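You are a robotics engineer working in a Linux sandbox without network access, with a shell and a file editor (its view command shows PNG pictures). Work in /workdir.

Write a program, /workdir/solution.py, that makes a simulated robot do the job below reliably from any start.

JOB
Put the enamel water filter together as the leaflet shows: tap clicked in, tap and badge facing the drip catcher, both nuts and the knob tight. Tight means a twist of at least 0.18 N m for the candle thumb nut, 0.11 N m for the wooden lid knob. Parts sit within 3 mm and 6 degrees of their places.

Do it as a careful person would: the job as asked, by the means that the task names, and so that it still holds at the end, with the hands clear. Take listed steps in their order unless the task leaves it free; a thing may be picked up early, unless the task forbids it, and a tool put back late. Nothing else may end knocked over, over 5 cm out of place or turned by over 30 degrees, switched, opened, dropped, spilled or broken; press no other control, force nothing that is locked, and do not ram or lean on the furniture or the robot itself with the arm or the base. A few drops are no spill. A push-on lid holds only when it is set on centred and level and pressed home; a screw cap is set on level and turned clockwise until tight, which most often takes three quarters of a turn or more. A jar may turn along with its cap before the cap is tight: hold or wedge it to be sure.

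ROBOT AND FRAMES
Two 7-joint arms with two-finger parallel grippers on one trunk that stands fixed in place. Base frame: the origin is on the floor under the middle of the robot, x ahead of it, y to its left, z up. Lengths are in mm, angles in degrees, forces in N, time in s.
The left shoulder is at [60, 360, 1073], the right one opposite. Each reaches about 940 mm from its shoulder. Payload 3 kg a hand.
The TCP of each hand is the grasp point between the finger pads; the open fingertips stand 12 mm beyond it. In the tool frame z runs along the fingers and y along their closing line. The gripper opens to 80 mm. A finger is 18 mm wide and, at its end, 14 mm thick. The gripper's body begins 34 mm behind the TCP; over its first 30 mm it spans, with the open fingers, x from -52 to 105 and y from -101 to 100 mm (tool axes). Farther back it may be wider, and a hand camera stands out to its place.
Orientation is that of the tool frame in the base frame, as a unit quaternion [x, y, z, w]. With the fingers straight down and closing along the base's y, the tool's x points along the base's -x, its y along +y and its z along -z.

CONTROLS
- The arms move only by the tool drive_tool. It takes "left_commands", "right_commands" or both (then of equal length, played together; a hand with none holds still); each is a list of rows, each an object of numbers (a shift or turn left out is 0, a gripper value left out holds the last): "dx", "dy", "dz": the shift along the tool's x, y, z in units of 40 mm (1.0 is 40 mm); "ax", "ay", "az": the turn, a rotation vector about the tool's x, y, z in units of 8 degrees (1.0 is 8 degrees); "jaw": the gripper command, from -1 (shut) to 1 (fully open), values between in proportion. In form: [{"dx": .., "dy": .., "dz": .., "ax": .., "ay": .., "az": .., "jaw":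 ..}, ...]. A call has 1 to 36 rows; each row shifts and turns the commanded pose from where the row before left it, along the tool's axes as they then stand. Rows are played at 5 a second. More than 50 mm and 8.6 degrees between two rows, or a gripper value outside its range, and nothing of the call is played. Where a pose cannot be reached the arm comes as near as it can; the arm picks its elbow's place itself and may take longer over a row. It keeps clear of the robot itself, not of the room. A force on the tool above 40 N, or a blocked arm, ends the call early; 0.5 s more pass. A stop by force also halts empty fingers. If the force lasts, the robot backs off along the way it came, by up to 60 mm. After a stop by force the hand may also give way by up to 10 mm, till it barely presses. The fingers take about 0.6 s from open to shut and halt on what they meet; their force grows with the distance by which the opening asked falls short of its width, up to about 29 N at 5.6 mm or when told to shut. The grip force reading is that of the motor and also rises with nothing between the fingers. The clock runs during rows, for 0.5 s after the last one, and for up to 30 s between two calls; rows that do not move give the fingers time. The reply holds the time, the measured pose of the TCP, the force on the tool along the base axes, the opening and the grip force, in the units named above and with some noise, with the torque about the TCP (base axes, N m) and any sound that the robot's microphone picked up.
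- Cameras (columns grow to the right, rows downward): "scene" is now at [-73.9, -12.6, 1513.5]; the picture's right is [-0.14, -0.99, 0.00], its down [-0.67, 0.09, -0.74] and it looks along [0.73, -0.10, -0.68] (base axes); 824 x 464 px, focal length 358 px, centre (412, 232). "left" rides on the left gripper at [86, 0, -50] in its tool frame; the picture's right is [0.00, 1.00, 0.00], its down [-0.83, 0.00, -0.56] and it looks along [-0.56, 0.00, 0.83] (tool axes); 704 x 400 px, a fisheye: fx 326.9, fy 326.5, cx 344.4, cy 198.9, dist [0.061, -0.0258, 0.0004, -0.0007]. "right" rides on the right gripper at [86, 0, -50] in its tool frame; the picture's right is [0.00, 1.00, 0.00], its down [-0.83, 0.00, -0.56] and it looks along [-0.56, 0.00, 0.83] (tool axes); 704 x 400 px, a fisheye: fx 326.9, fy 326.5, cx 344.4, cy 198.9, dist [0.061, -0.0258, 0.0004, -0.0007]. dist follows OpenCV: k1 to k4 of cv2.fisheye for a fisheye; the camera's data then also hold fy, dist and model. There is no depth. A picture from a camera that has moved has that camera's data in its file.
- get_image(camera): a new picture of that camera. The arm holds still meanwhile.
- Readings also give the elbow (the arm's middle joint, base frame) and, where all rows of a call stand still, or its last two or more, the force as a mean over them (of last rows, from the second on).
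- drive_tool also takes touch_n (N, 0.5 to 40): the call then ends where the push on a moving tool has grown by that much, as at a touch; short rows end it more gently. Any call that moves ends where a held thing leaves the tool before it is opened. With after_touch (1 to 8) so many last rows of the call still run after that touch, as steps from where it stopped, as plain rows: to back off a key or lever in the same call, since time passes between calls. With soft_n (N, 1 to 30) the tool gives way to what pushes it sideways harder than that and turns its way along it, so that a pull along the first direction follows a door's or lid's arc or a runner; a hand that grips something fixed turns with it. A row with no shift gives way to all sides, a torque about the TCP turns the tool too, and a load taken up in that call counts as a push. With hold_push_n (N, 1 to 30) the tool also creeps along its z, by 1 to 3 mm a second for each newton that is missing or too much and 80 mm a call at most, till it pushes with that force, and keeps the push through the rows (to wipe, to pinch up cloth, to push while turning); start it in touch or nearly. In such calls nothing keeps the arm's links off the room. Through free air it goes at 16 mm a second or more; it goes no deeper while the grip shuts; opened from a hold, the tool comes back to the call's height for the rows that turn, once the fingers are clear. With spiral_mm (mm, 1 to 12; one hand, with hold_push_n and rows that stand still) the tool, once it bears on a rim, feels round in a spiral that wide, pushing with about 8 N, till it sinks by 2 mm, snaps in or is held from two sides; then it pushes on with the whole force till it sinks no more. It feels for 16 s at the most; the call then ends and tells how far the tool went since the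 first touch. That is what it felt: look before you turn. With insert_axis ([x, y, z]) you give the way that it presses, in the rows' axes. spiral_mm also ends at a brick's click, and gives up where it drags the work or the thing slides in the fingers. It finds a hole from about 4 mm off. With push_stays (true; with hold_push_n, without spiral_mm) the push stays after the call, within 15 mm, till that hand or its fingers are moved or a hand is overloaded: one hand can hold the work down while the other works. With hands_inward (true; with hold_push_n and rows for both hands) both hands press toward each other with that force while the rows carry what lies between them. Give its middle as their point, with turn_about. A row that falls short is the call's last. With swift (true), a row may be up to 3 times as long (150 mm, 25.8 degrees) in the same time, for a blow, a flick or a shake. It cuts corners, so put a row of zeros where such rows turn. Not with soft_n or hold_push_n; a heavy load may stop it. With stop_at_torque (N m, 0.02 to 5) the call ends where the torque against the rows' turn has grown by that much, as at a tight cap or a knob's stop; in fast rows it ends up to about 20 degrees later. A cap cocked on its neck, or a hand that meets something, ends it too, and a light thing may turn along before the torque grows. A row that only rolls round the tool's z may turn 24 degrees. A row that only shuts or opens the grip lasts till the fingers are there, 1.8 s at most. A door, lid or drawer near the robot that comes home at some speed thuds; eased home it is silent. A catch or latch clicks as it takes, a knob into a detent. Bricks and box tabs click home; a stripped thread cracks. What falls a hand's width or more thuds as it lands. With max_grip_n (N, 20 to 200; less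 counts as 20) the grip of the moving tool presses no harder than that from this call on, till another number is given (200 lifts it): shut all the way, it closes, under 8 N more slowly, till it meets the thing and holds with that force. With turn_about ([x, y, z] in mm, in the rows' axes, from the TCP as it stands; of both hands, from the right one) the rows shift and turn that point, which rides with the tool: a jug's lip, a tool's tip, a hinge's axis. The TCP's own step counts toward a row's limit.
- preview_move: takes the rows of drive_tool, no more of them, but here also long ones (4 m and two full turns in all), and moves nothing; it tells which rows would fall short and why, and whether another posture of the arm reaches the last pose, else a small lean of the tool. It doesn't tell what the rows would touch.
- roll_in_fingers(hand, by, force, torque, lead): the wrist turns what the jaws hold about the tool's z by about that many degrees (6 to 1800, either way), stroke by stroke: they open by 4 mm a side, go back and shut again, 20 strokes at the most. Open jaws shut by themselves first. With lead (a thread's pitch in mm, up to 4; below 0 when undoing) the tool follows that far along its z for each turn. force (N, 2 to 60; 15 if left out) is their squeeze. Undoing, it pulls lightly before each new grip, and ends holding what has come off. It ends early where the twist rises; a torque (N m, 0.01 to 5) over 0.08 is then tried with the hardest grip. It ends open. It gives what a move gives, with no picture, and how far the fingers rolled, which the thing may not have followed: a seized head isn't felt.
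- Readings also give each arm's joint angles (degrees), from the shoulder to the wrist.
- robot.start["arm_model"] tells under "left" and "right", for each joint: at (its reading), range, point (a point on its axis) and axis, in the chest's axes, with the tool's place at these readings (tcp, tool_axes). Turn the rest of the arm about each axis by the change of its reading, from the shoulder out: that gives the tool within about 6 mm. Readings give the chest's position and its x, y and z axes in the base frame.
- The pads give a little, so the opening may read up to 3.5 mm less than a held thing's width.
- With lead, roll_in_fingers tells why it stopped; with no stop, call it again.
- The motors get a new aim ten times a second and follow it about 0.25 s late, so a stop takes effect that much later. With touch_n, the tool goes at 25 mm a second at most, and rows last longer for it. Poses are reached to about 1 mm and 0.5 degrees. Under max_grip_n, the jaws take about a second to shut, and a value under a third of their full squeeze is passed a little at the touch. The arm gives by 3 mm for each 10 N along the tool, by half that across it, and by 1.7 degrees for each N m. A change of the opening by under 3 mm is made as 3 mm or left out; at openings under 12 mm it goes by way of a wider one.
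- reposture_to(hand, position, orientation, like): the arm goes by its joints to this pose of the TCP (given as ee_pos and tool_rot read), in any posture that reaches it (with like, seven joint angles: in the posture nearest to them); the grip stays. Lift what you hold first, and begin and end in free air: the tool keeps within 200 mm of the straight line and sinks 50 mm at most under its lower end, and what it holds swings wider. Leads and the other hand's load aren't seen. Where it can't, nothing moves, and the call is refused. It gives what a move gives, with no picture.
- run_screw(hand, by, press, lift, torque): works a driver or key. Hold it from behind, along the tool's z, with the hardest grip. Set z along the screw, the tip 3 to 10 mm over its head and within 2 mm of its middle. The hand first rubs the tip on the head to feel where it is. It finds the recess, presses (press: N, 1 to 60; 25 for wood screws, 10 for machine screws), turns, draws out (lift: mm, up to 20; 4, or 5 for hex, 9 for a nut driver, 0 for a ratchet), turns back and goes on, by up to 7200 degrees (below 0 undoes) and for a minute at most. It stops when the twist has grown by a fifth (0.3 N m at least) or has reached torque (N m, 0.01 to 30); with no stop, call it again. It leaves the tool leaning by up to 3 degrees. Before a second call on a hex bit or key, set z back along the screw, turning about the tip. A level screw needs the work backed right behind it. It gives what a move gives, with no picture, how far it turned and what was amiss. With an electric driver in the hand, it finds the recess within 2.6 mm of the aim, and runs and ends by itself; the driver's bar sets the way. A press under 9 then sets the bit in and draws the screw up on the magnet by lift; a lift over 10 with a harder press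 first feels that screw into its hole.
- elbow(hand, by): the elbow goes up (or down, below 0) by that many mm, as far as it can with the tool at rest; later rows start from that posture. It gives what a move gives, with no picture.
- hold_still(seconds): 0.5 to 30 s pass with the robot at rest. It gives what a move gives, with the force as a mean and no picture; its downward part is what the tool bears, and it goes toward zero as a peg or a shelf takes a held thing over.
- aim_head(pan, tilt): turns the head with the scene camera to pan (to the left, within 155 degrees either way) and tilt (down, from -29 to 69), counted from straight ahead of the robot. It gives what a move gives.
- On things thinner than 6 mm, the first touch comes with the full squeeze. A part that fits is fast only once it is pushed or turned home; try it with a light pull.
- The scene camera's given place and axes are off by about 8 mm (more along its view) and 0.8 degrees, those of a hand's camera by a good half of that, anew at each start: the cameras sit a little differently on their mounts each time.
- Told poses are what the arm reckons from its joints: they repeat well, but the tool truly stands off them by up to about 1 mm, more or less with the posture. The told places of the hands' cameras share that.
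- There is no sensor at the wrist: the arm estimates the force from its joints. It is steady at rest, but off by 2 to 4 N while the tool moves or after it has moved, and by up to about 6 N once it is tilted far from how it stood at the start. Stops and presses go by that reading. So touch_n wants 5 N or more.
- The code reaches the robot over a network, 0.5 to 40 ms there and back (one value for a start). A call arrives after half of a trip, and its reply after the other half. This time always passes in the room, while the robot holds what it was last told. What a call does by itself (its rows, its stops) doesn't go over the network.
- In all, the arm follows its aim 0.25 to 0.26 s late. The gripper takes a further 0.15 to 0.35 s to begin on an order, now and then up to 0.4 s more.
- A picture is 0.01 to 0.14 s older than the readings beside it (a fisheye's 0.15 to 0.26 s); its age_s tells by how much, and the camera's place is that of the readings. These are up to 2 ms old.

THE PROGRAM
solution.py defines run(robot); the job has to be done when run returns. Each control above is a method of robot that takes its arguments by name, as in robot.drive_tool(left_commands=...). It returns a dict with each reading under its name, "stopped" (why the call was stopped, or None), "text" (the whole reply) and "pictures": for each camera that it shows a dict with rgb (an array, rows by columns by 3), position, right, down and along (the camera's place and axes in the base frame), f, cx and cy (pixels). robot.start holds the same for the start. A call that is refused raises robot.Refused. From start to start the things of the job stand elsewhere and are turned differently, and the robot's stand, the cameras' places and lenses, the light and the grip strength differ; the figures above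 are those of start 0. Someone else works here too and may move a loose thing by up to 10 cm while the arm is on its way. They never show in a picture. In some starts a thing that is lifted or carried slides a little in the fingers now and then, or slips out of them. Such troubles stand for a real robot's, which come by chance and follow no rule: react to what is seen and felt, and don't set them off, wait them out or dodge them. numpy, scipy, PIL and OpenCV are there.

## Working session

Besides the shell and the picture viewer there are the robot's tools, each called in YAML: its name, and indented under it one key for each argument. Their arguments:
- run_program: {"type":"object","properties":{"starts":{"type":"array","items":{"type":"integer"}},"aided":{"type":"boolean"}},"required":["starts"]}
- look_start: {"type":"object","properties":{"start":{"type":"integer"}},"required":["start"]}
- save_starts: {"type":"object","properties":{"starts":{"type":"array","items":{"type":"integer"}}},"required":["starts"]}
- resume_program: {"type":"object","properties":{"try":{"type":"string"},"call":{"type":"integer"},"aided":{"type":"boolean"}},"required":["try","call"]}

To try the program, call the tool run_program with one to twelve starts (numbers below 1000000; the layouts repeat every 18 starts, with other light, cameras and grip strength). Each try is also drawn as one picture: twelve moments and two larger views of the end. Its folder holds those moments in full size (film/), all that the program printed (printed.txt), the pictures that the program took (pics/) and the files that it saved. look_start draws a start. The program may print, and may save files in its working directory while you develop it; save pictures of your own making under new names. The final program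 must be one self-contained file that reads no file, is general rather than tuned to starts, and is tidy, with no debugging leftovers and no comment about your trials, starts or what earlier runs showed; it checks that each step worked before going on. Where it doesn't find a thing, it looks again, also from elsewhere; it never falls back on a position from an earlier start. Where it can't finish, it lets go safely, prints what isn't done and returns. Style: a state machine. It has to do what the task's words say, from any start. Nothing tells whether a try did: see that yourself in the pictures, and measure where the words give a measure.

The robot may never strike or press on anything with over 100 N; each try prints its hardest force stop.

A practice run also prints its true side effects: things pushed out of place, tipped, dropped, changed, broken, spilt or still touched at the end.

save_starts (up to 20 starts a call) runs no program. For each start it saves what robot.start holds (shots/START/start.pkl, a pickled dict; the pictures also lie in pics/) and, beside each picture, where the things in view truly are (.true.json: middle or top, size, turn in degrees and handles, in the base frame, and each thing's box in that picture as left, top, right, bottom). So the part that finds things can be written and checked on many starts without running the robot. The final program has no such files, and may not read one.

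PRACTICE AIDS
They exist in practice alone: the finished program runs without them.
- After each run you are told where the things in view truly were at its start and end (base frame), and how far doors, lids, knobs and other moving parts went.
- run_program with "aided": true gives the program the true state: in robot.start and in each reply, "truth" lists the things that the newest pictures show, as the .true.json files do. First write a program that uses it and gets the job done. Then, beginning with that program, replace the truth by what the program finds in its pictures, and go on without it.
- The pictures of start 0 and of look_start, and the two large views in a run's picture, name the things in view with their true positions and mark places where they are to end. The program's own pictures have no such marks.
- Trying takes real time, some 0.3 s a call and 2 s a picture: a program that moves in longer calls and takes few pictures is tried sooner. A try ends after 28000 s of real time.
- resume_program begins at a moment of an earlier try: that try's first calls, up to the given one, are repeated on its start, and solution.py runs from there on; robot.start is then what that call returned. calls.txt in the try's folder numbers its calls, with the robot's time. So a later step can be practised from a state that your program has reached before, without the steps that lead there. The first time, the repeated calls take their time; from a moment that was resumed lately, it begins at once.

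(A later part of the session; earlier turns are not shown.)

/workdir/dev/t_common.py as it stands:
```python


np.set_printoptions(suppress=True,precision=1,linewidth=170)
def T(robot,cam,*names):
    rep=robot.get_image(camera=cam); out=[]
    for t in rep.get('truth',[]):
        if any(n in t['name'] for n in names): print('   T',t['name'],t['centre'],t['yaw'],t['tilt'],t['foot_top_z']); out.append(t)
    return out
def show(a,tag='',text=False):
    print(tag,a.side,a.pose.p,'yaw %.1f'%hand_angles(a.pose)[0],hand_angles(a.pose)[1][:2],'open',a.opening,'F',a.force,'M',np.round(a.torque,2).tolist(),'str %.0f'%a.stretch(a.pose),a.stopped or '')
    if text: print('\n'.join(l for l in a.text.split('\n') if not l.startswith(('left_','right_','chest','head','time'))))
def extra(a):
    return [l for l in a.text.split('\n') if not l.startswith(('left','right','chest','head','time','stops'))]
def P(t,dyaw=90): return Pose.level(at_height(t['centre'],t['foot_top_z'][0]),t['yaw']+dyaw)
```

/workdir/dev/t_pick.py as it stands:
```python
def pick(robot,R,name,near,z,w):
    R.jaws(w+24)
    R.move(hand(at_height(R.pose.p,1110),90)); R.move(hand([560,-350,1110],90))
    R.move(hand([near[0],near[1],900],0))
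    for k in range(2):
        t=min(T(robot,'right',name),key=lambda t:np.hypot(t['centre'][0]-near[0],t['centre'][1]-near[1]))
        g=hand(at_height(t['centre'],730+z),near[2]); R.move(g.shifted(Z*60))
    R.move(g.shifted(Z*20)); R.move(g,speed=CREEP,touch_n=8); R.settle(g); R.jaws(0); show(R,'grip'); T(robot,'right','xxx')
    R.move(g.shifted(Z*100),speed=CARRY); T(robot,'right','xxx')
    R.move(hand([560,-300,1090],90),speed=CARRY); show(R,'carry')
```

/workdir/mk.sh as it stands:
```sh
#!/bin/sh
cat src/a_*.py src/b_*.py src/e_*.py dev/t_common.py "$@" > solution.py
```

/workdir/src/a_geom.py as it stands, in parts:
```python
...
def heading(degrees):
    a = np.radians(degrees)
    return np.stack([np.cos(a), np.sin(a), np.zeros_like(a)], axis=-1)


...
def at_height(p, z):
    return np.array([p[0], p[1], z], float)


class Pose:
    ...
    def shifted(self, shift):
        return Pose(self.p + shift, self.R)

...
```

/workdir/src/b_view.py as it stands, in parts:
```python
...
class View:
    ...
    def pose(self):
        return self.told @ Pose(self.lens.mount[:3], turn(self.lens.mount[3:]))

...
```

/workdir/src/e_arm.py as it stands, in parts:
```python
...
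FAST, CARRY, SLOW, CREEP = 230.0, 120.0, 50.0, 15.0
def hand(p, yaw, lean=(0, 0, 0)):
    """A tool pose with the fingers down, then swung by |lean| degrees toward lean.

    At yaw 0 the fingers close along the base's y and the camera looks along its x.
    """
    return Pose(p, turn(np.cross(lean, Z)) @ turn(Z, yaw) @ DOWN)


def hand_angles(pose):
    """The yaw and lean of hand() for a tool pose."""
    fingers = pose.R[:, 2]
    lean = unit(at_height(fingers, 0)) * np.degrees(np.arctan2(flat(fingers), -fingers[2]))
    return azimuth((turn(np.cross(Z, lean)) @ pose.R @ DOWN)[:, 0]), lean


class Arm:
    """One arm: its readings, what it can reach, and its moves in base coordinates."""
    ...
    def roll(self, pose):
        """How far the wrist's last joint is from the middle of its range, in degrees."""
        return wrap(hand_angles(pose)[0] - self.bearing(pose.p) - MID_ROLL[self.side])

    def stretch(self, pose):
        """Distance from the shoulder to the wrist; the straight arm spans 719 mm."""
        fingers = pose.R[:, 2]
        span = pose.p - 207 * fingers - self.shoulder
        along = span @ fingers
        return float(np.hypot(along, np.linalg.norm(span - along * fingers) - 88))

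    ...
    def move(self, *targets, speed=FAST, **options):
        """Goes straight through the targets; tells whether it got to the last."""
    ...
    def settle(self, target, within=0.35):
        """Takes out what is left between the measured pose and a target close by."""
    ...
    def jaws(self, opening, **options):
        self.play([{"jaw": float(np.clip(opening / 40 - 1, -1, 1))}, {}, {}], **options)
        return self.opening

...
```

```bash
cd /workdir; cat dev/meas.py dev/m1.py dev/m2.py dev/sheet.py dev/zoom.py lay.py; python3 lay.py | head -80; cat shots/3/pics/000_scene.true.json | head -c 2500; cat shots/3/pics/000_scene.json
```

```text
from lib import *
def allpts(shape,eye):
    rows=shape.rows; points,tangents,first,second=(rows[:,k:k+3] for k in (0,3,6,9))
    fillet,outline=rows[:,12],rows[:,14]>0
    sight=unit(eye-points); normals=unit(np.cross(tangents,sight))
    hint=np.where(outline[:,None],first+second,second)
    normals*=np.where(dot(normals,hint)<0,-1,1)[:,None]
    across=np.cross(tangents,normals)
    lean=fillet/np.maximum(np.abs(dot(across,eye-points)),fillet+1e-6)
    across*=np.sign(dot(across,sight))[:,None]
    return points+(normals*np.sqrt(1-lean**2)[:,None]+across*lean[:,None])*fillet[:,None]
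def joint(P,free,objs,views,lenses,reaches,intr=False,prior={},vs=0.4,far=520,quiet=False):
    P0=dict(P); nf=len(free); nl=len(lenses); LP=10
    for v in views:
        if not hasattr(v,'off'): v.off=np.zeros(6); v.told0=v.told; v.base=(v.focal.copy(),v.centre.copy(),v.dist.copy())
    for l in lenses:
        if not hasattr(l,'intr'): l.intr=np.zeros(4)
    def setv(v):
        v.told=v.told0.nudged(v.off); i=getattr(v.lens,'intr',np.zeros(4)); v.focal=v.base[0]+i[0]; v.centre=v.base[1]+i[1:3]; v.dist=v.base[2]+[i[3]/100,0,0,0]
    N=nf+LP*nl+6*len(views)
    spread=np.concatenate([[prior.get(n,10) for n in free]]+[[10,10,10,2,2,2]+[5 if intr else 1e-5]*4]*nl+[[vs+1e-5]*3+[vs/10+1e-6]*3]*len(views))
    for reach in reaches:
        M={}
        for n,f in objs.items():
            s,p=f(P); M[n]=[]
            for v in views:
                if np.linalg.norm(v.pose.p-p.p)>far: continue
                m=Match(s,p,v,reach,getattr(f,'screens',()))
                if len(m.points)<6 or (reach<4 and (np.abs(m.errors(p))<2).sum()<0.35*m.expected): continue
                a=allpts(s,p.inverse()(v.pose.p)); m.idx=np.linalg.norm(a[None]-m.points[:,None],axis=2).argmin(1); M[n].append(m)
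        for scale in (reach,reach/2,reach/4,reach/4):
            J=[];Er=[]
            for n,f in objs.items():
                s,p=f(P); var={}
                for k,a in enumerate(free):
                    P[a]+=.01; s2,p2=f(P); P[a]-=.01
                    if s2.rows.shape==s.rows.shape and (np.abs(s2.rows-s.rows).max()>1e-6 or np.abs(p2.p-p.p).max()>1e-6 or np.abs(p2.R-p.R).max()>1e-7): var[k]=(s2,p2)
                for m in M[n]:
                    v=m.view; m.points=allpts(s,p.inverse()(v.pose.p))[m.idx]; e=m.errors(p); S=m.slopes(p,v.pose.p)
                    j=np.zeros((len(e),N))
                    for k,(s2,p2) in var.items(): j[:,k]=dot(p2(allpts(s2,p2.inverse()(v.pose.p))[m.idx])-p(m.points),S[:,:3])/.01
                    if v.lens in lenses:
                        o=nf+LP*lenses.index(v.lens); j[:,o:o+3]=-S[:,:3]@v.told.R; j[:,o+3:o+6]=-S[:,3:]@v.told.R
                        if intr:
                            for k in range(4):
                                v.lens.intr[k]+=.01; setv(v); j[:,o+6+k]=(m.errors(p)-e)/.01; v.lens.intr[k]-=.01
                            setv(v)
                    o=nf+LP*nl+6*views.index(v); j[:,o:o+6]=-S
                    J.append(j);Er.append(e)
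            x=np.concatenate([[P[a]-P0[a] for a in free]]+[np.r_[l.mount,l.intr] for l in lenses]+[v.off for v in views])
            x=x+robust_step(np.vstack(J),np.concatenate(Er),scale,x,spread)
            for k,a in enumerate(free):P[a]=P0[a]+x[k]
            for k,l in enumerate(lenses): l.mount=x[nf+LP*k:][:6].copy(); l.intr=x[nf+LP*k+6:][:4].copy()
            for k,v in enumerate(views): v.off=x[nf+LP*nl+6*k:][:6].copy(); setv(v)
    if quiet: return
    for n,f in objs.items(): print('  %-4s'%n,' '.join('%s:%d/%.2f'%(os.path.basename(m.view.name)[:3],len(m.points),np.median(np.abs(m.errors(f(P)[1])))) for m in M[n]))
    print({n:round(float(P[n]),2) for n in free}); print([(l.mount,l.intr) for l in lenses])
    return M
def puck(R,H,ch,f,hole=None):
    s=Shape().rim(R,H,1,ch,f).rim(R,0,-1,ch,f)
    if hole: s.ring(hole,H,-1,ch,count=16)
    return s
from meas import *
LL,LR=Lens(),Lens()
VL=[loadview(f,LL) for f in sorted(glob.glob('../runs/004_start1/pics/*left.png'))]
VR=[loadview(f,LR) for f in sorted(glob.glob('../runs/004_start1/pics/*right.png'))]
LL.mount[:3]=[-.6,-5,2]; LR.mount[:3]=[-4.4,-2.5,0]
P=dict(sR=16,sH=10,sf=1,sh=5,nR=15,nH=14,nf=1,nh=4.5,cR=22.5,cH=72,cf=1,ch=5,cz=66,pR=83,pZ=117.5,pr=2.5,lR=85,lZ=9,lr=2,kR=16,kH=22,kf=2)
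pos=dict(s0=(583,-61),s1=(674,-234),n0=(585,23),n1=(635,-373),c0=(738,-372),c1=(627,-134),t=(818,308),h=(833,-172),l=(745,581),k=(866,-330))
for n,(x,y) in pos.items(): P[n+'x']=x;P[n+'y']=y
def at(n): return Pose([P[n+'x'],P[n+'y'],730])
O={}
for n in('s0','s1'):O[n]=lambda P,n=n:(puck(P['sR'],P['sH'],RED,P['sf'],P['sh']),at(n))
for n in('n0','n1'):O[n]=lambda P,n=n:(puck(P['nR'],P['nH'],BLUE,P['nf'],P['nh']),at(n))
for n in('c0','c1'):O[n]=lambda P,n=n:(Shape().rim(P['cR'],P['cH'],1,BLUE,P['cf']).rim(P['cR'],P['cz'],-1,BLUE,P['cf']).rim(P['cR'],0,-1,BLUE,P['cf']).ring(P['ch'],P['cH'],-1,BLUE,count=16),at(n))
for n in('t','h'):O[n]=lambda P,n=n:(Shape().ring(P['pR'],P['pZ'],1,DARK,P['pr'],90).ring(P['pR'],P['pZ'],-1,DARK,P['pr'],90),at(n))
O['l']=lambda P:(Shape().ring(P['lR'],P['lZ'],1,DARK,P['lr'],90),at('l'))
O['k']=lambda P:(puck(P['kR'],P['kH'],WOOD,P['kf']),at('k'))
xy=[n+a for n in pos for a in 'xy']
joint(P,[],O,VL+VR,[LL,LR],[12,8,5],quiet=True)
joint(P,xy,O,VL+VR,[LL,LR],[5,3],quiet=True)
dims=[k for k in P if k not in xy]
joint(P,xy+dims,O,VL+VR,[LL,LR],[4,3,2,2])
for v in VL+VR: print(os.path.basename(v.name),v.off)
pickle.dump((P,LL,LR,VL,VR),open('m1.pkl','wb'))
joint(P,xy+dims,O,VL+VR,[LL,LR],[2,2],intr=True)
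from meas import *
P,LL,LR,VL,VR=pickle.load(open('m1.pkl','rb'))
V={os.path.basename(v.name)[:3]:v for v in VL[1:]+VR[1:]}
def tri(*obs):
    A=np.zeros((3,3));b=np.zeros(3)
    for n,u,w in obs:
        v=V[n];r=v.rays([703-u,399-w]);M=np.eye(3)-np.outer(r,r);A+=M;b+=M@v.pose.p
    p=np.linalg.solve(A,b); return p
def onp(n,u,w,o,nrm):
    v=V[n];r=v.rays([703-u,399-w]); return v.pose.p+r*dot(o-v.pose.p,nrm)/dot(r,nrm)
if __name__=='__main__':
  S=Pose.level([768.5,41,730],3).inverse()
  for n,a,b in (('oFL',(223.5,368.5),(291.2,351.5)),('oFR',(538.5,346.5),(516.5,249.5)),('oBL',(259.5,264.2),(249.2,216.5)),('oBR',(476.2,255.5),(445.5,149.5)),('iFL',(241.2,358.2),(299.5,334.8)),('iFR',(520.5,340.2),(503.2,243.8)),('iBL',(268.2,269.8),(261.8,220.8)),('iBR',(469.8,260.8),(442.2,158.8)),('arm',(343.8,371.2),(383.8,312.8)),('cornerFR',(634,348),(581.5,232))):
    print(n,S(tri(('080',*a),('075',*b))))
  H=Pose.level([833.07,-172.5,730],-2).inverse()
  print('rod',H(tri(('092',275.9,227.8),('087',301.4,243),('097',322.2,81.4))),H(tri(('092',442,256.3),('087',414.5,247))))
  print('foot',H(tri(('092',300.8,324.9),('087',315.9,287))),H(tri(('092',415,347.2),('087',399.7,291.2))))
  # tap side view
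  T=Pose.level([615,412,730],-14); n=T.R[:,1]
  for nm,u,w,y in (('stem top',420,166,0),('stem bot',420,207.5,0),('stem tip',448,186,0),('lever top',289,62,0),('lever l',274,75,-4),('lever r',304.5,75,0),('body tl',262,178,-11),('body tr',399,178,-11),('body bl',271,229,-11),('rest bl',266,307.5,-22),('rest br',406,307.5,-22),('rest tl',264,297,-22),('rail l',262,246,-15),('rail r',403,246,-15)):
    print(nm,T.inverse()(onp('033',u,w,T([0,y,0]),n)))
  K=Pose.level([816.72,307.74,730],-16).inverse()
  print('socket',K(tri(('061',353.5,201),('066',359.5,262),('009',429,62),('038',314,28))))
  L=Pose([744.42,580.75,730]); n=heading(30)
  for nm,u,w in (('stud top',362.5,159),('boss top',362.5,199),('boss l',318.5,199),('boss r',407,199),('stud l',347,180),('stud r',378,180)): print(nm,L.inverse()(onp('052',u,w,L.p,n)))
  for nm,u,w in (('stud top',360.5,120),('boss top',360,147),('boss bot',333,177),('boss bot',387,177)): print(nm,L.inverse()(onp('047',u,w,L.p,n)))
import sys
from PIL import Image
out=sys.argv[1]; cols=int(sys.argv[2]); sc=float(sys.argv[3]); fs=sys.argv[4:]
ims=[Image.open(f).convert('RGB') for f in fs]
ims=[im.rotate(180) if ('left' in f or 'right' in f) and sc<0 else im for im,f in zip(ims,fs)]
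sc=abs(sc)
w=int(max(i.width for i in ims)*sc);h=int(max(i.height for i in ims)*sc)
W=Image.new('RGB',(w*cols,h*((len(ims)+cols-1)//cols)))
for k,i in enumerate(ims): W.paste(i.resize((int(i.width*sc),int(i.height*sc)),Image.LANCZOS),((k%cols)*w,(k//cols)*h))
W.save(out)
import sys
from PIL import Image, ImageDraw
# usage: zoom.py out scale file x0 y0 x1 y1 [file x0 y0 x1 y1 ...]   (coordinates in the picture turned by 180 deg)
out=sys.argv[1]; sc=int(sys.argv[2]); a=sys.argv[3:]
ims=[]
for i in range(0,len(a),5):
    im=Image.open(a[i]).convert('RGB').rotate(180); b=tuple(map(int,a[i+1:i+5]))
    c=im.crop(b).resize(((b[2]-b[0])*sc,(b[3]-b[1])*sc),Image.BICUBIC); d=ImageDraw.Draw(c)
    for x in range((b[0]+9)//10*10,b[2],10):
        X=(x-b[0]+.5)*sc; d.line([X,0,X,6],fill='yellow')
        if x%20==0: d.text((X-8,7),str(x),fill='yellow')
    for y in range((b[1]+9)//10*10,b[3],10):
        Y=(y-b[1]+.5)*sc; d.line([0,Y,6,Y],fill='yellow')
        if y%20==0: d.text((8,Y-5),str(y),fill='yellow')
    ims.append(c)
W=2000;x=y=h=0;pos=[]
for c in ims:
    if x+c.width>W and x: x=0;y+=h+4;h=0
    pos.append((x,y));x+=c.width+4;h=max(h,c.height)
S=Image.new('RGB',(max(p[0]+c.width for p,c in zip(pos,ims)),y+h))
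for p,c in zip(pos,ims):S.paste(c,p)
S.save(out)
import json,glob,pickle,sys
import numpy as np
for s in range(18):
    T={}
    for c in ['scene','left','right']:
        for t in json.load(open(f'shots/{s}/pics/000_{c}.true.json'))['things']:
            T[(t['name'],tuple(t['centre']))]=t
    d=pickle.load(open(f'shots/{s}/start.pkl','rb'))
    print('---',s,d['left_ee_pos'],d['right_ee_pos'],d['head pan, tilt'], d['chest position'])
    for k in sorted(T):
        t=T[k]; print('   %-20s'%t['name'],t['centre'],t['size'],t['yaw'],t['tilt'],t['foot_top_z'], {a:b for a,b in t.items() if a not in('name','centre','size','yaw','tilt','foot_top_z','box')} or '')
--- 0 [569.1, 22.3, 1010.0] [415.5, -345.8, 1068.1] [-8.0, 42.5] [-0.0, 0.0, 1073.0]
   candle seal          [595.0, -37.0, 735.0] [32.0, 30.0, 10.0] -99.0 0 [730.0, 740.0] 
   candle seal          [804.0, -525.0, 735.0] [32.0, 30.0, 10.0] 121.0 0 [730.0, 740.0] 
   candle thumb nut     [608.0, -241.0, 737.0] [30.0, 29.0, 14.0] -161.0 0 [730.0, 744.0] 
   candle thumb nut     [741.0, -558.0, 737.0] [30.0, 29.0, 14.0] -172.0 0 [730.0, 744.0] 
   drip catcher         [629.0, 91.0, 741.0] [90.0, 50.0, 22.0] -79.0 0 [730.0, 752.0] 
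   enamel lid           [816.0, 416.0, 755.0] [174.0, 174.0, 51.0] 157.0 0 [730.0, 781.0] 
   enamel tank          [853.0, 143.0, 790.0] [171.0, 171.0, 120.0] -139.0 0 [730.0, 850.0] 
   enamel top chamber   [807.0, -337.0, 790.0] [171.0, 171.0, 120.0] -89.0 0 [730.0, 850.0] 
   filter candle        [656.0, -389.0, 766.0] [45.0, 43.0, 72.0] -82.0 0 [730.0, 802.0] 
   filter candle        [887.0, -560.0, 766.0] [45.0, 43.0, 72.0] -118.0 0 [730.0, 802.0] 
   oak filter stand     [812.0, -127.0, 767.0] [200.0, 285.0, 74.0] -88.0 0 [730.0, 804.0] 
   push-in tap          [686.0, 185.0, 772.0] [24.0, 66.0, 58.0] -109.0 90 [739.0, 805.0] 
   tap rest             [679.0, 188.0, 742.0] [44.0, 48.0, 24.0] -109.0 0 [730.0, 754.0] 
   wooden lid knob      [673.0, -605.0, 741.0] [32.0, 32.0, 22.0] -35.0 0 [730.0, 752.0] 
--- 1 [530.2, 235.4, 1080.4] [582.2, -246.5, 1038.8] [1.9, 44.1] [-0.0, 0.1, 1073.0]
   candle seal          [583.0, -61.0, 735.0] [32.0, 30.0, 10.0] 13.0 0 [730.0, 740.0] 
   candle seal          [674.0, -234.0, 735.0] [32.0, 30.0, 10.0] -14.0 0 [730.0, 740.0] 
   candle thumb nut     [585.0, 23.0, 737.0] [30.0, 29.0, 14.0] -75.0 0 [730.0, 744.0] 
   candle thumb nut     [635.0, -373.0, 737.0] [30.0, 29.0, 14.0] 100.0 0 [730.0, 744.0] 
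   drip catcher         [574.0, 310.0, 741.0] [90.0, 50.0, 22.0] -89.0 0 [730.0, 752.0] 
   enamel lid           [745.0, 581.0, 755.0] [174.0, 174.0, 51.0] 152.0 0 [730.0, 781.0] 
   enamel tank          [818.0, 308.0, 790.0] [171.0, 171.0, 120.0] -106.0 0 [730.0, 850.0] 
   enamel top chamber   [833.0, -172.0, 790.0] [171.0, 171.0, 120.0] -92.0 0 [730.0, 850.0] 
   filter candle        [627.0, -134.0, 766.0] [45.0, 43.0, 72.0] -55.0 0 [730.0, 802.0] 
   filter candle        [738.0, -372.0, 766.0] [45.0, 43.0, 72.0] -11.0 0 [730.0, 802.0] 
   oak filter stand     [769.0, 41.0, 767.0] [200.0, 285.0, 74.0] -87.0 0 [730.0, 804.0] 
   push-in tap          [615.0, 412.0, 772.0] [24.0, 66.0, 58.0] -104.0 90 [739.0, 805.0] 
   tap rest             [607.0, 414.0, 742.0] [44.0, 48.0, 24.0] -104.0 0 [730.0, 754.0] 
   wooden lid knob      [866.0, -330.0, 741.0] [32.0, 32.0, 22.0] 96.0 0 [730.0, 752.0] 
--- 2 [596.0, 258.1, 1008.9] [476.4, -269.8, 1024.6] [2.0, 45.0] [-0.0, -0.2, 1073.2]
   candle seal          [552.0, -81.0, 735.0] [32.0, 30.0, 10.0] -156.0 0 [730.0, 740.0] 
   candle seal          [632.0, -358.0, 735.0] [32.0, 30.0, 10.0] -169.0 0 [730.0, 740.0] 
   candle thumb nut     [591.0, 131.0, 737.0] [30.0, 29.0, 14.0] 1.0 0 [730.0, 744.0] 
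   candle thumb nut     [718.0, -118.0, 737.0] [30.0, 29.0, 14.0] 2.0 0 [730.0, 744.0] 
   drip catcher         [563.0, 249.0, 741.0] [90.0, 50.0, 22.0] -82.0 0 [730.0, 752.0] 
   enamel lid           [827.0, 582.0, 755.0] [174.0, 174.0, 51.0] 94.0 0 [730.0, 781.0] 
   enamel tank          [886.0, 333.0, 790.0] [171.0, 171.0, 120.0] -86.0 0 [730.0, 850.0] 
   enamel top chamber   [929.0, -167.0, 790.0] [171.0, 171.0, 120.0] -32.0 0 [730.0, 850.0] 
   filter candle        [575.0, -230.0, 766.0] [45.0, 43.0, 72.0] -107.0 0 [730.0, 802.0] 
   filter candle        [931.0, -332.0, 766.0] [45.0, 43.0, 72.0] -50.0 0 [730.0, 802.0] 
   oak filter stand     [791.0, 102.0, 767.0] [200.0, 285.0, 74.0] -86.0 0 [730.0, 804.0] 
   push-in tap          [721.0, 326.0, 772.0] [24.0, 66.0, 58.0] -127.0 90 [739.0, 805.0] 
   tap rest             [714.0, 331.0, 742.0] [44.0, 48.0, 24.0] -127.0 0 [730.0, 754.0] 
   wooden lid knob      [774.0, -216.0, 741.0] [32.0, 32.0, 22.0] -166.0 0 [730.0, 752.0] 
--- 3 [534.3, 156.1, 1086.7] [541.8, -402.9, 1007.2] [-7.9, 45.0] [-0.1, 0.0, 1073.0]
   candle seal          [680.0, -347.0, 735.0] [32.0, 30.0, 10.0] 58.0 0 [730.0, 740.0] 
   candle seal          [753.0, -481.0, 735.0] [32.0, 30.0, 10.0] 164.0 0 [730.0, 740.0] 
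   candle thumb nut     [619.0, -171.0, 737.0] [30.0, 29.0, 14.0] -117.0 0 [730.0, 744.0] 
   candle thumb nut     [626.0, -448.0, 737.0] [30.0, 29.0, 14.0] 77.0 0 [730.0, 744.0] 
   drip catcher         [644.0, 161.0, 741.0] [90.0, 50.0, 22.0] -108.0 0 [730.0, 752.0] 
   enamel lid           [799.0, 433.0, 755.0] [174.0, 174.0, 51.0] 178.0 0 [730.0, 781.0] 
   enamel tank          [867.0, 218.0, 790.0] [171.0, 171.0, 120.0] -79.0 0 [730.0, 850.0] 
   enamel top chamber   [886.0, -240.0, 790.0] [171.0, 171.0, 120.0] -1.0 0 [730.0, 850.0] 
   filter candle        [592.0, -249.0, 766.0] [45.0, 43.0, 72.0] 36.0 0 [730.0, 802.0] 
   filter candle        [733.0, -210.0, 766.0] [45.0, 43.0, 72.0] -129.0 0 [730.0, 802.0] 
   oak filter stand     [749.0, -21.0, 767.0] [200.0, 285.0, 74.0] -86.0 0 [730.0, 804.0] 
   push-in tap          [682.0, 292.0, 772.0] [24.0, 66.0, 58.0] -95.0 90 [739.0, 805.0] 
   tap rest             [674.0, 293.0, 742.0] [44.0, 48.0, 24.0] -95.0 0 [730.0, 754.0] 
   wooden lid knob      [755.0, -311.0, 741.0] [32.0, 32.0, 22.0] 12.0 0 [730.0, 752.0] 
--- 4 [571.3, 4.0, 1069.1] [543.1, -433.1, 1025.8] [-7.2, 43.9] [0.0, -0.0, 1073.1]
   candle seal          [596.0, -253.0, 735.0] [32.0, 30.0, 10.0] 95.0 0 [730.0, 740.0] 
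   candle seal          [841.0, -493.0, 735.0] [32.0, 30.0, 10.0] -144.0 0 [730.0, 740.0] 
   candle thumb nut     [573.0, -468.0, 737.0] [30.0, 29.0, 14.0] -126.0 0 [730.0, 744.0] 
   candle thumb nut     [591.0, -189.0, 737.0] [30.0, 29.0, 14.0] 30.0 0 [730.0, 744.0] 
   drip catcher         [625.0, 61.0, 741.0] [90.0, 50.0, 22.0] 67.0 0 [730.0, 752.0] 
   enamel lid           [722.0, 355.0, 755.0] [174.0, 174.0, 51.0] -79.0 0 [730.0, 781.0] 
   enamel tank          [876.0, 120.0, 790.0] [171.0, 171.0, 120.0] -103.0 0 [730.0, 850.0] 
   enamel top chamber   [875.0, -346.0, 790.0] [171.0, 171.0, 120.0] -160.0 0 [730.0, 850.0] 
   filter candle        [655.0, -370.0, 766.0] [45.0, 43.0, 72.0] -133.0 0 [730.0, 802.0] 
   filter candle        [691.0, -502.0, 766.0] [45.0, 43.0, 72.0] 140.0 0 [730.0, 802.0] 
   oak filter stand     [776.0, -110.0, 767.0] [200.0, 285.0, 74.0] -90.0 0 [730.0, 804.0] 
   push-in tap          [607.0, 177.0, 772.0] [24.0, 66.0, 58.0] -112.0 90 [739.0, 805.0] 
   tap rest             [600.0, 180.0, 742.0] [44.0, 48.0, 24.0] -112.0 0 [730.0, 754.0] 
   wooden lid knob      [613.0, -611.0, 741.0] [32.0, 32.0, 22.0] -79.0 0 [730.0, 752.0] 
--- 5 [525.1, 228.0, 1003.8] [528.8, -192.3, 1024.5] [3.8, 44.3] [-0.0, -0.2, 1072.8]
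   candle seal          [583.0, 157.0, 735.0] [32.0, 30.0, 10.0] 59.0 0 [730.0, 740.0] 
   candle seal          [651.0, -84.0, 735.0] [32.0, 30.0, 10.0] -33.0 0 [730.0, 740.0] 
   candle thumb nut     [617.0, -340.0, 737.0] [30.0, 29.0, 14.0] -172.0 0 [730.0, 744.0] 
   candle thumb nut     [728.0, -194.0, 737.0] [30.0, 29.0, 14.0] 9.0 0 [730.0, 744.0] 
{"time_s": 0.0, "things": [{"name": "oak filter stand", "centre": [749.0, -21.0, 767.0], "size": [200.0, 285.0, 74.0], "yaw": -86.0, "tilt": 0, "foot_top_z": [730.0, 804.0], "box": [348, 186, 416, 261]}, {"name": "drip catcher", "centre": [644.0, 161.0, 741.0], "size": [90.0, 50.0, 22.0], "yaw": -108.0, "tilt": 0, "foot_top_z": [730.0, 752.0], "box": [308, 243, 341, 262]}, {"name": "enamel tank", "centre": [867.0, 218.0, 790.0], "size": [171.0, 171.0, 120.0], "yaw": -79.0, "tilt": 0, "foot_top_z": [730.0, 850.0], "box": [281, 173, 336, 227]}, {"name": "enamel top chamber", "centre": [886.0, -240.0, 790.0], "size": [171.0, 171.0, 120.0], "yaw": -1.0, "tilt": 0, "foot_top_z": [730.0, 850.0], "box": [412, 159, 460, 210]}, {"name": "candle seal", "centre": [680.0, -347.0, 735.0], "size": [32.0, 30.0, 10.0], "yaw": 58.0, "tilt": 0, "foot_top_z": [730.0, 740.0], "box": [471, 228, 481, 236]}, {"name": "filter candle", "centre": [733.0, -210.0, 766.0], "size": [45.0, 43.0, 72.0], "yaw": -129.0, "tilt": 0, "foot_top_z": [730.0, 802.0], "box": [427, 206, 442, 230]}, {"name": "candle seal", "centre": [753.0, -481.0, 735.0], "size": [32.0, 30.0, 10.0], "yaw": 164.0, "tilt": 0, "foot_top_z": [730.0, 740.0], "box": [501, 211, 511, 218]}, {"name": "filter candle", "centre": [592.0, -249.0, 766.0], "size": [45.0, 43.0, 72.0], "yaw": 36.0, "tilt": 0, "foot_top_z": [730.0, 802.0], "box": [447, 234, 463, 260]}, {"name": "enamel lid", "centre":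 [799.0, 433.0, 755.0], "size": [174.0, 174.0, 51.0], "yaw": 178.0, "tilt": 0, "foot_top_z": [730.0, 781.0], "box": [219, 211, 273, 246]}, {"name": "push-in tap", "centre": [682.0, 292.0, 772.0], "size": [24.0, 66.0, 58.0], "yaw": -95.0, "tilt": 90, "foot_top_z": [739.0, 805.0], "box": [275, 235, 287, 254]}, {"name": "candle thumb nut", "centre": [619.0, -171.0, 737.0], "size": [30.0, 29.0, 14.0], "yaw": -117.0, "tilt": 0, "foot_top_z": [730.0, 744.0], "box": [424, 244, 433, 254]}, {"name": "candle thumb nut", "centre": [626.0, -448.0, 737.0], "size": [30.0, 29.0, 14.0], "yaw": 77.0, "tilt": 0, "foot_top_z": [730.0, 744.0], "box": [504, 235, 514, 244]}, {"name": "wooden lid knob", "centre": [755.0, -311.0, 741.0], "size": [32.0, 32.0, 22.0], "yaw": 12.0, "tilt": 0, "foot_top_z": [730.0, 752.0], "box": [456, 212, 465, 222]}, {"name": "tap rest", "centre": [674.0, 293.0, 742.0], "size": [44.0, 48.0, 24.0], "yaw": -95.0, "tilt": 0, "foot_top_z": [730.0, 754.0], "box": [275, 242, 292, 257]}]}{"position": [-76.1, -12.1, 1509.6], "right": [-0.1366, -0.9906, 0.0], "down": [-0.7003, 0.0966, -0.7073], "along": [0.7007, -0.0966, -0.7069], "f": 326.2, "cx": 412.0, "cy": 232.0, "age_s": 0.054}Traceback (most recent call last):
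  File "/workdir/lay.py", line 11, in <module>
    t=T[k]; print('   %-20s'%t['name'],t['centre'],t['size'],t['yaw'],t['tilt'],t['foot_top_z'], {a:b for a,b in t.items() if a not in('name','centre','size','yaw','tilt','foot_top_z','box')} or '')
            ~~~~~^^^^^^^^^^^^^^^^^^^^^^^^^^^^^^^^^^^^^^^^^^^^^^^^^^^^^^^^^^^^^^^^^^^^^^^^^^^^^^^^^^^^^^^^^^^^^^^^^^^^^^^^^^^^^^^^^^^^^^^^^^^^^^^^^^^^^^^^^^^^^^^^^^^^^^^^^^^^^^^^^^^^^^^^^^^^^^^^^^^^^
BrokenPipeError: [Errno 32] Broken pipe
```

View /workdir/start0/pics/000_scene.png

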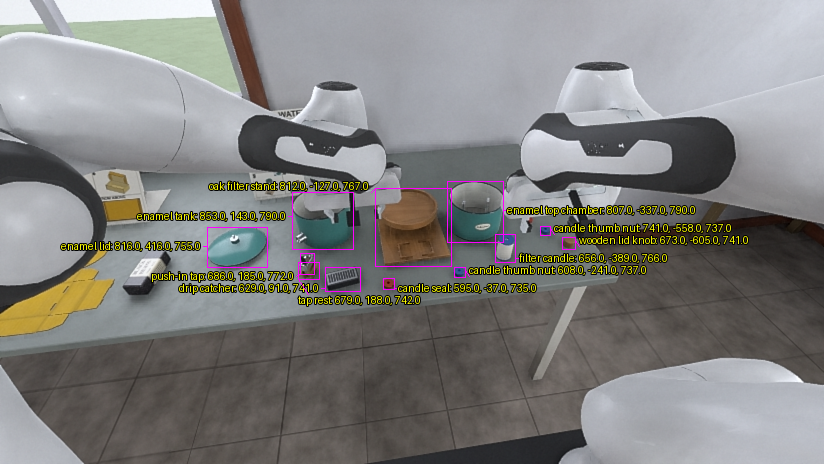

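```bash
cd /workdir; cat dev/t7.py | head -60; tail -5 runs/020_start3/calls.txt | cut -c1-200; cat > dev/t11.py <<'EOF'
def run(robot):
    L,R=Arm(robot,'left'),Arm(robot,'right')
    show(L);show(R)
    R.move(R.pose.shifted(Z*90)); R.move(hand([560,-300,1120],0))
    L.jaws(60)
    L.move(hand(at_height(L.pose.p,1100),hand_angles(L.pose)[0])); L.move(hand([740,433,900],0))
    t=T(robot,'left','lid')[0]
    c=at_height(t['centre'],730)
    # grip boss
    yaw=-30; lean=heading(-30)*15
    g=hand(c+Z*40,yaw,lean); print('reach',L.stretch(g),L.roll(g))
    L.move(g.shifted(Z*60)); T(robot,'left','lid')
    L.move(g.shifted(Z*20)); L.move(g,speed=CREEP,touch_n=8); show(L,'down'); L.settle(g); L.jaws(0); show(L,'grip'); T(robot,'left','lid')
    L.move(g.shifted(Z*100),speed=CARRY); show(L,'up'); T(robot,'left','lid')
    L.move(hand([680,300,1110],yaw,lean),speed=CARRY); show(L,'carry'); T(robot,'left','lid','chamber')
    R.move(hand([600,-260,1130],60)); t=T(robot,'right','chamber','lid','nut')
    ch=[x for x in t if 'chamber' in x['name']][0]
    g=hand(at_height(ch['centre'],1026+40),yaw,lean); print('reach',L.stretch(g),L.roll(g))
    L.move(g.shifted(Z*25),speed=CARRY); L.settle(L.aim); show(L,'over'); T(robot,'left','lid','chamber'); T(robot,'right','lid','chamber')
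    L.move(g.shifted(-Z*15),speed=6,touch_n=7); show(L,'down',True); T(robot,'left','lid','chamber'); T(robot,'right','lid','chamber')
    L.jaws(50); show(L,'open',True); L.move(L.pose.shifted(Z*60),speed=CARRY); T(robot,'left','lid','chamber'); T(robot,'right','lid','chamber')
    L.move(hand([560,300,1130],0))
EOF
./mk.sh dev/t_pick.py dev/t11.py
```

```text
def extra(a):
    return [l for l in a.text.split('\n') if not l.startswith(('left','right','chest','head','time','stops'))]
def run(robot):
    L,R=Arm(robot,'left'),Arm(robot,'right')
    print(robot.start.keys())
    u=heading(1)
    L.aim=L.pose
    for k in range(12):
        L.move(L.aim.shifted(-u*2.5),speed=10); show(L,'pull%d'%k); print(extra(L))
        T(robot,'left','tank','push-in')
        if L.force[0]>14: break
275 466.7 s get_image
276 494.5 s roll_in_fingers
277 494.5 s get_image
278 528.1 s roll_in_fingers
279 528.1 s get_image
```

resume_program:
  try: "020_start3"
  call: 279
  aided: true

```text
start 3: the program ran to its end; ended at 573 s after 34 calls; force stops 0; side effects: none; picture: runs/024_start3/film.png
truly, at the start (base frame, mm): oak filter stand middle [749.0, -21.0, 767.0], turned -86.0 degrees; drip catcher middle [644.0, 161.0, 741.0], turned -108.0 degrees; enamel tank middle [867.0, 218.0, 790.0], turned -79.0 degrees; enamel top chamber middle [886.0, -240.0, 790.0], turned -1.0 degrees; candle seal middle [680.0, -347.0, 735.0], turned 58.0 degrees; filter candle middle [733.0, -210.0, 766.0], turned -129.0 degrees; candle seal middle [753.0, -481.0, 735.0], turned 164.0 degrees; filter candle middle [592.0, -249.0, 766.0], turned 36.0 degrees; enamel lid middle [799.0, 433.0, 755.0], turned 178.0 degrees; push-in tap middle [682.0, 292.0, 772.0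], turned -95.0 degrees; candle thumb nut middle [619.0, -171.0, 737.0], turned -117.0 degrees; candle thumb nut middle [626.0, -448.0, 737.0], turned 77.0 degrees; wooden lid knob middle [755.0, -311.0, 741.0], turned 12.0 degrees; tap rest middle [674.0, 293.0, 742.0], turned -95.0 degrees
truly, at the end (base frame, mm): oak filter stand middle [674.0, -46.0, 767.0], turned -88.0 degrees; drip catcher middle [712.0, 225.0, 741.0], turned -104.0 degrees; enamel tank middle [715.0, -44.0, 856.0], turned -90.0 degrees; enamel top chamber middle [714.0, -44.0, 966.0], turned -95.0 degrees; filter candle middle [733.0, -210.0, 766.0], turned -129.0 degrees; candle seal middle [753.0, -481.0, 735.0], turned 164.0 degrees; filter candle middle [717.0, -4.0, 966.0], turned 118.0 degrees; enamel lid middle [718.0, -27.0, 1049.0], turned 179.0 degrees; push-in tap middle [597.0, -44.0, 837.0], turned -90.0 degrees; candle thumb nut middle [619.0, -171.0, 737.0], turned -117.0 degrees; wooden lid knob middle [755.0, -311.0, 741.0], turned 12.0 degrees; tap rest middle [674.0, 293.0, 742.0], turned -95.0 degrees
b [755.0, -311.0, 741.0] 12.0 0 [730.0, 752.0]
   T enamel top chamber [714.0, -44.0, 966.0] -95.0 0 [906.0, 1026.0]
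   T enamel lid [679.0, 301.0, 1095.0] 178.0 0 [1070.0, 1121.0]
   T candle thumb nut [619.0, -171.0, 737.0] -117.0 0 [730.0, 744.0]
   T candle thumb nut [717.0, -6.0, 1009.0] 148.0 0 [1002.0, 1016.0]
   T wooden lid knob [755.0, -311.0, 741.0] 12.0 0 [730.0, 752.0]
reach 652.7416436510877 46.70515986347917
over left [ 712.1  -23.6 1091.8] yaw -30.2 [13.1 -7.5] open 23.5 F [-1.6  1.1 -2.4] M [-0.02, -0.13, -0.15] str 648 
   T enamel top chamber [714.0, -44.0, 966.0] -95.0 0 [906.0, 1026.0]
   T enamel lid [712.0, -23.0, 1077.0] 178.0 0 [1051.0, 1102.0]
   T wooden lid knob [755.0, -311.0, 741.0] 12.0 0 [730.0, 752.0]
   T enamel top chamber [714.0, -44.0, 966.0] -95.0 0 [906.0, 1026.0]
   T enamel lid [712.0, -23.0, 1077.0] 178.0 0 [1051.0, 1102.0]
   T wooden lid knob [755.0, -311.0, 741.0] 12.0 0 [730.0, 752.0]
down left [ 719.   -26.6 1066.6] yaw -28.2 [14.2 -7.7] open 23.5 F [-1.1  1.6  0.2] M [0.04, -0.27, -0.1] str 644 stopped in row 4 (left hand): the force on the tool changed by as much as was asked; the commanded pose now lies on the row's line, as far along as the tool got
left joints allow a turn about the tool's z of: [240.0, -80.0]
stops so far: 1, the hardest at 40 N
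stopped in row 4 (left hand): the force on the tool changed by as much as was asked; the commanded pose now lies on the row's line, as far along as the tool got
   T enamel top chamber [714.0, -44.0, 966.0] -95.0 0 [906.0, 1026.0]
   T enamel lid [718.0, -26.0, 1051.0] -180.0 0 [1026.0, 1077.0]
   T wooden lid knob [755.0, -311.0, 741.0] 12.0 0 [730.0, 752.0]
   T enamel top chamber [714.0, -44.0, 966.0] -95.0 0 [906.0, 1026.0]
   T enamel lid [718.0, -26.0, 1051.0] -180.0 0 [1026.0, 1077.0]
   T wooden lid knob [755.0, -311.0, 741.0] 12.0 0 [730.0, 752.0]
open left [ 718.9  -26.7 1066.9] yaw -28.2 [14.2 -7.7] open 49.4 F [-1.4  0.8  1.5] M [0.13, -0.25, -0.16] str 644 
left joints allow a turn about the tool's z of: [240.0, -80.0]
stops so far: 1, the hardest at 40 N
   T enamel top chamber [714.0, -44.0, 966.0] -95.0 0 [906.0, 1026.0]
   T enamel lid [718.0, -29.0, 1049.0] -180.0 8 [1009.0, 1089.0]
   T wooden lid knob [755.0, -311.0, 741.0] 12.0 0 [730.0, 752.0]
   T enamel top chamber [714.0, -44.0, 966.0] -95.0 0 [906.0, 1026.0]
   T enamel lid [718.0, -29.0, 1049.0] -180.0 8 [1009.0, 1089.0]
   T wooden lid knob [755.0, -311.0, 741.0] 12.0 0 [730.0, 752.0]
```

```bash
cd /workdir; head -30 runs/024_start3/printed.txt; ls runs/024_start3/pics | tail -30; cd runs/024_start3/pics; python3 ../../../dev/sheet.py /workdir/pics/o.png 3 -0.9 $(ls *.png | tail -12)
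```

```text
 left [ 449.4  399.4 1049.2] yaw 0.1 [-0.   0.2] open 43.7 F [-0.6  1.2  0. ] M [0.07, -0.06, -0.06] str 354 
 right [ 717.7   -4.4 1016.5] yaw 75.5 [ 0.6 -0.2] open 44.4 F [-2.3 -1.  -0.4] M [0.07, -0.26, 0.06] str 675 
   T enamel lid [799.0, 433.0, 755.0] 178.0 0 [730.0, 781.0]
   T wooden lid knob [755.0, -311.0, 741.0] 12.0 0 [730.0, 752.0]
reach 625.3312247835657 9.35850263707357
   T enamel lid [799.0, 433.0, 755.0] 178.0 0 [730.0, 781.0]
   T wooden lid knob [755.0, -311.0, 741.0] 12.0 0 [730.0, 752.0]
down left [799.6 432.8 770.1] yaw -30.2 [13.2 -7.7] open 59.8 F [-0.3  2.  -0.1] M [0.0, -0.16, -0.09] str 626 
grip left [799.7 432.8 770.5] yaw -30.3 [13.3 -7.4] open 23.5 F [-1.1  2.2 -0.3] M [0.05, -0.1, -0.24] str 625 
   T enamel lid [799.0, 433.0, 755.0] 178.0 0 [730.0, 781.0]
   T wooden lid knob [755.0, -311.0, 741.0] 12.0 0 [730.0, 752.0]
up left [799.2 433.2 870.2] yaw -30.3 [13.3 -7.5] open 23.5 F [-1.2  2.  -3.6] M [-0.08, -0.16, -0.21] str 613 
   T enamel lid [799.0, 434.0, 855.0] 178.0 0 [830.0, 881.0]
   T wooden lid knob [755.0, -311.0, 741.0] 12.0 0 [730.0, 752.0]
carry left [ 679.8  300.4 1110.2] yaw -30.3 [13.3 -7.5] open 23.5 F [-0.3  1.4 -2. ] M [0.11, -0.19, -0.32] str 533 
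   T enamel top chamber [714.0, -44.0, 966.0] -95.0 0 [906.0, 1026.0]
   T enamel lid [679.0, 301.0, 1095.0] 178.0 0 [1070.0, 1121.0]
   T wooden lid knob [755.0, -311.0, 741.0] 12.0 0 [730.0, 752.0]
   T enamel top chamber [714.0, -44.0, 966.0] -95.0 0 [906.0, 1026.0]
   T enamel lid [679.0, 301.0, 1095.0] 178.0 0 [1070.0, 1121.0]
   T candle thumb nut [619.0, -171.0, 737.0] -117.0 0 [730.0, 744.0]
   T candle thumb nut [717.0, -6.0, 1009.0] 148.0 0 [1002.0, 1016.0]
   T wooden lid knob [755.0, -311.0, 741.0] 12.0 0 [730.0, 752.0]
reach 652.7416436510877 46.70515986347917
over left [ 712.1  -23.6 1091.8] yaw -30.2 [13.1 -7.5] open 23.5 F [-1.6  1.1 -2.4] M [-0.02, -0.13, -0.15] str 648 
   T enamel top chamber [714.0, -44.0, 966.0] -95.0 0 [906.0, 1026.0]
   T enamel lid [712.0, -23.0, 1077.0] 178.0 0 [1051.0, 1102.0]
   T wooden lid knob [755.0, -311.0, 741.0] 12.0 0 [730.0, 752.0]
   T enamel top chamber [714.0, -44.0, 966.0] -95.0 0 [906.0, 1026.0]
   T enamel lid [712.0, -23.0, 1077.0] 178.0 0 [1051.0, 1102.0]
335_right.json
335_right.png
341_left.json
341_left.png
343_left.json
343_left.png
351_left.json
351_left.png
353_left.json
353_left.png
355_left.json
355_left.png
357_right.json
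357_right.png
360_left.json
360_left.png
361_right.json
361_right.png
364_left.json
364_left.png
365_right.json
365_right.png
368_left.json
368_left.png
369_right.json
369_right.png
```

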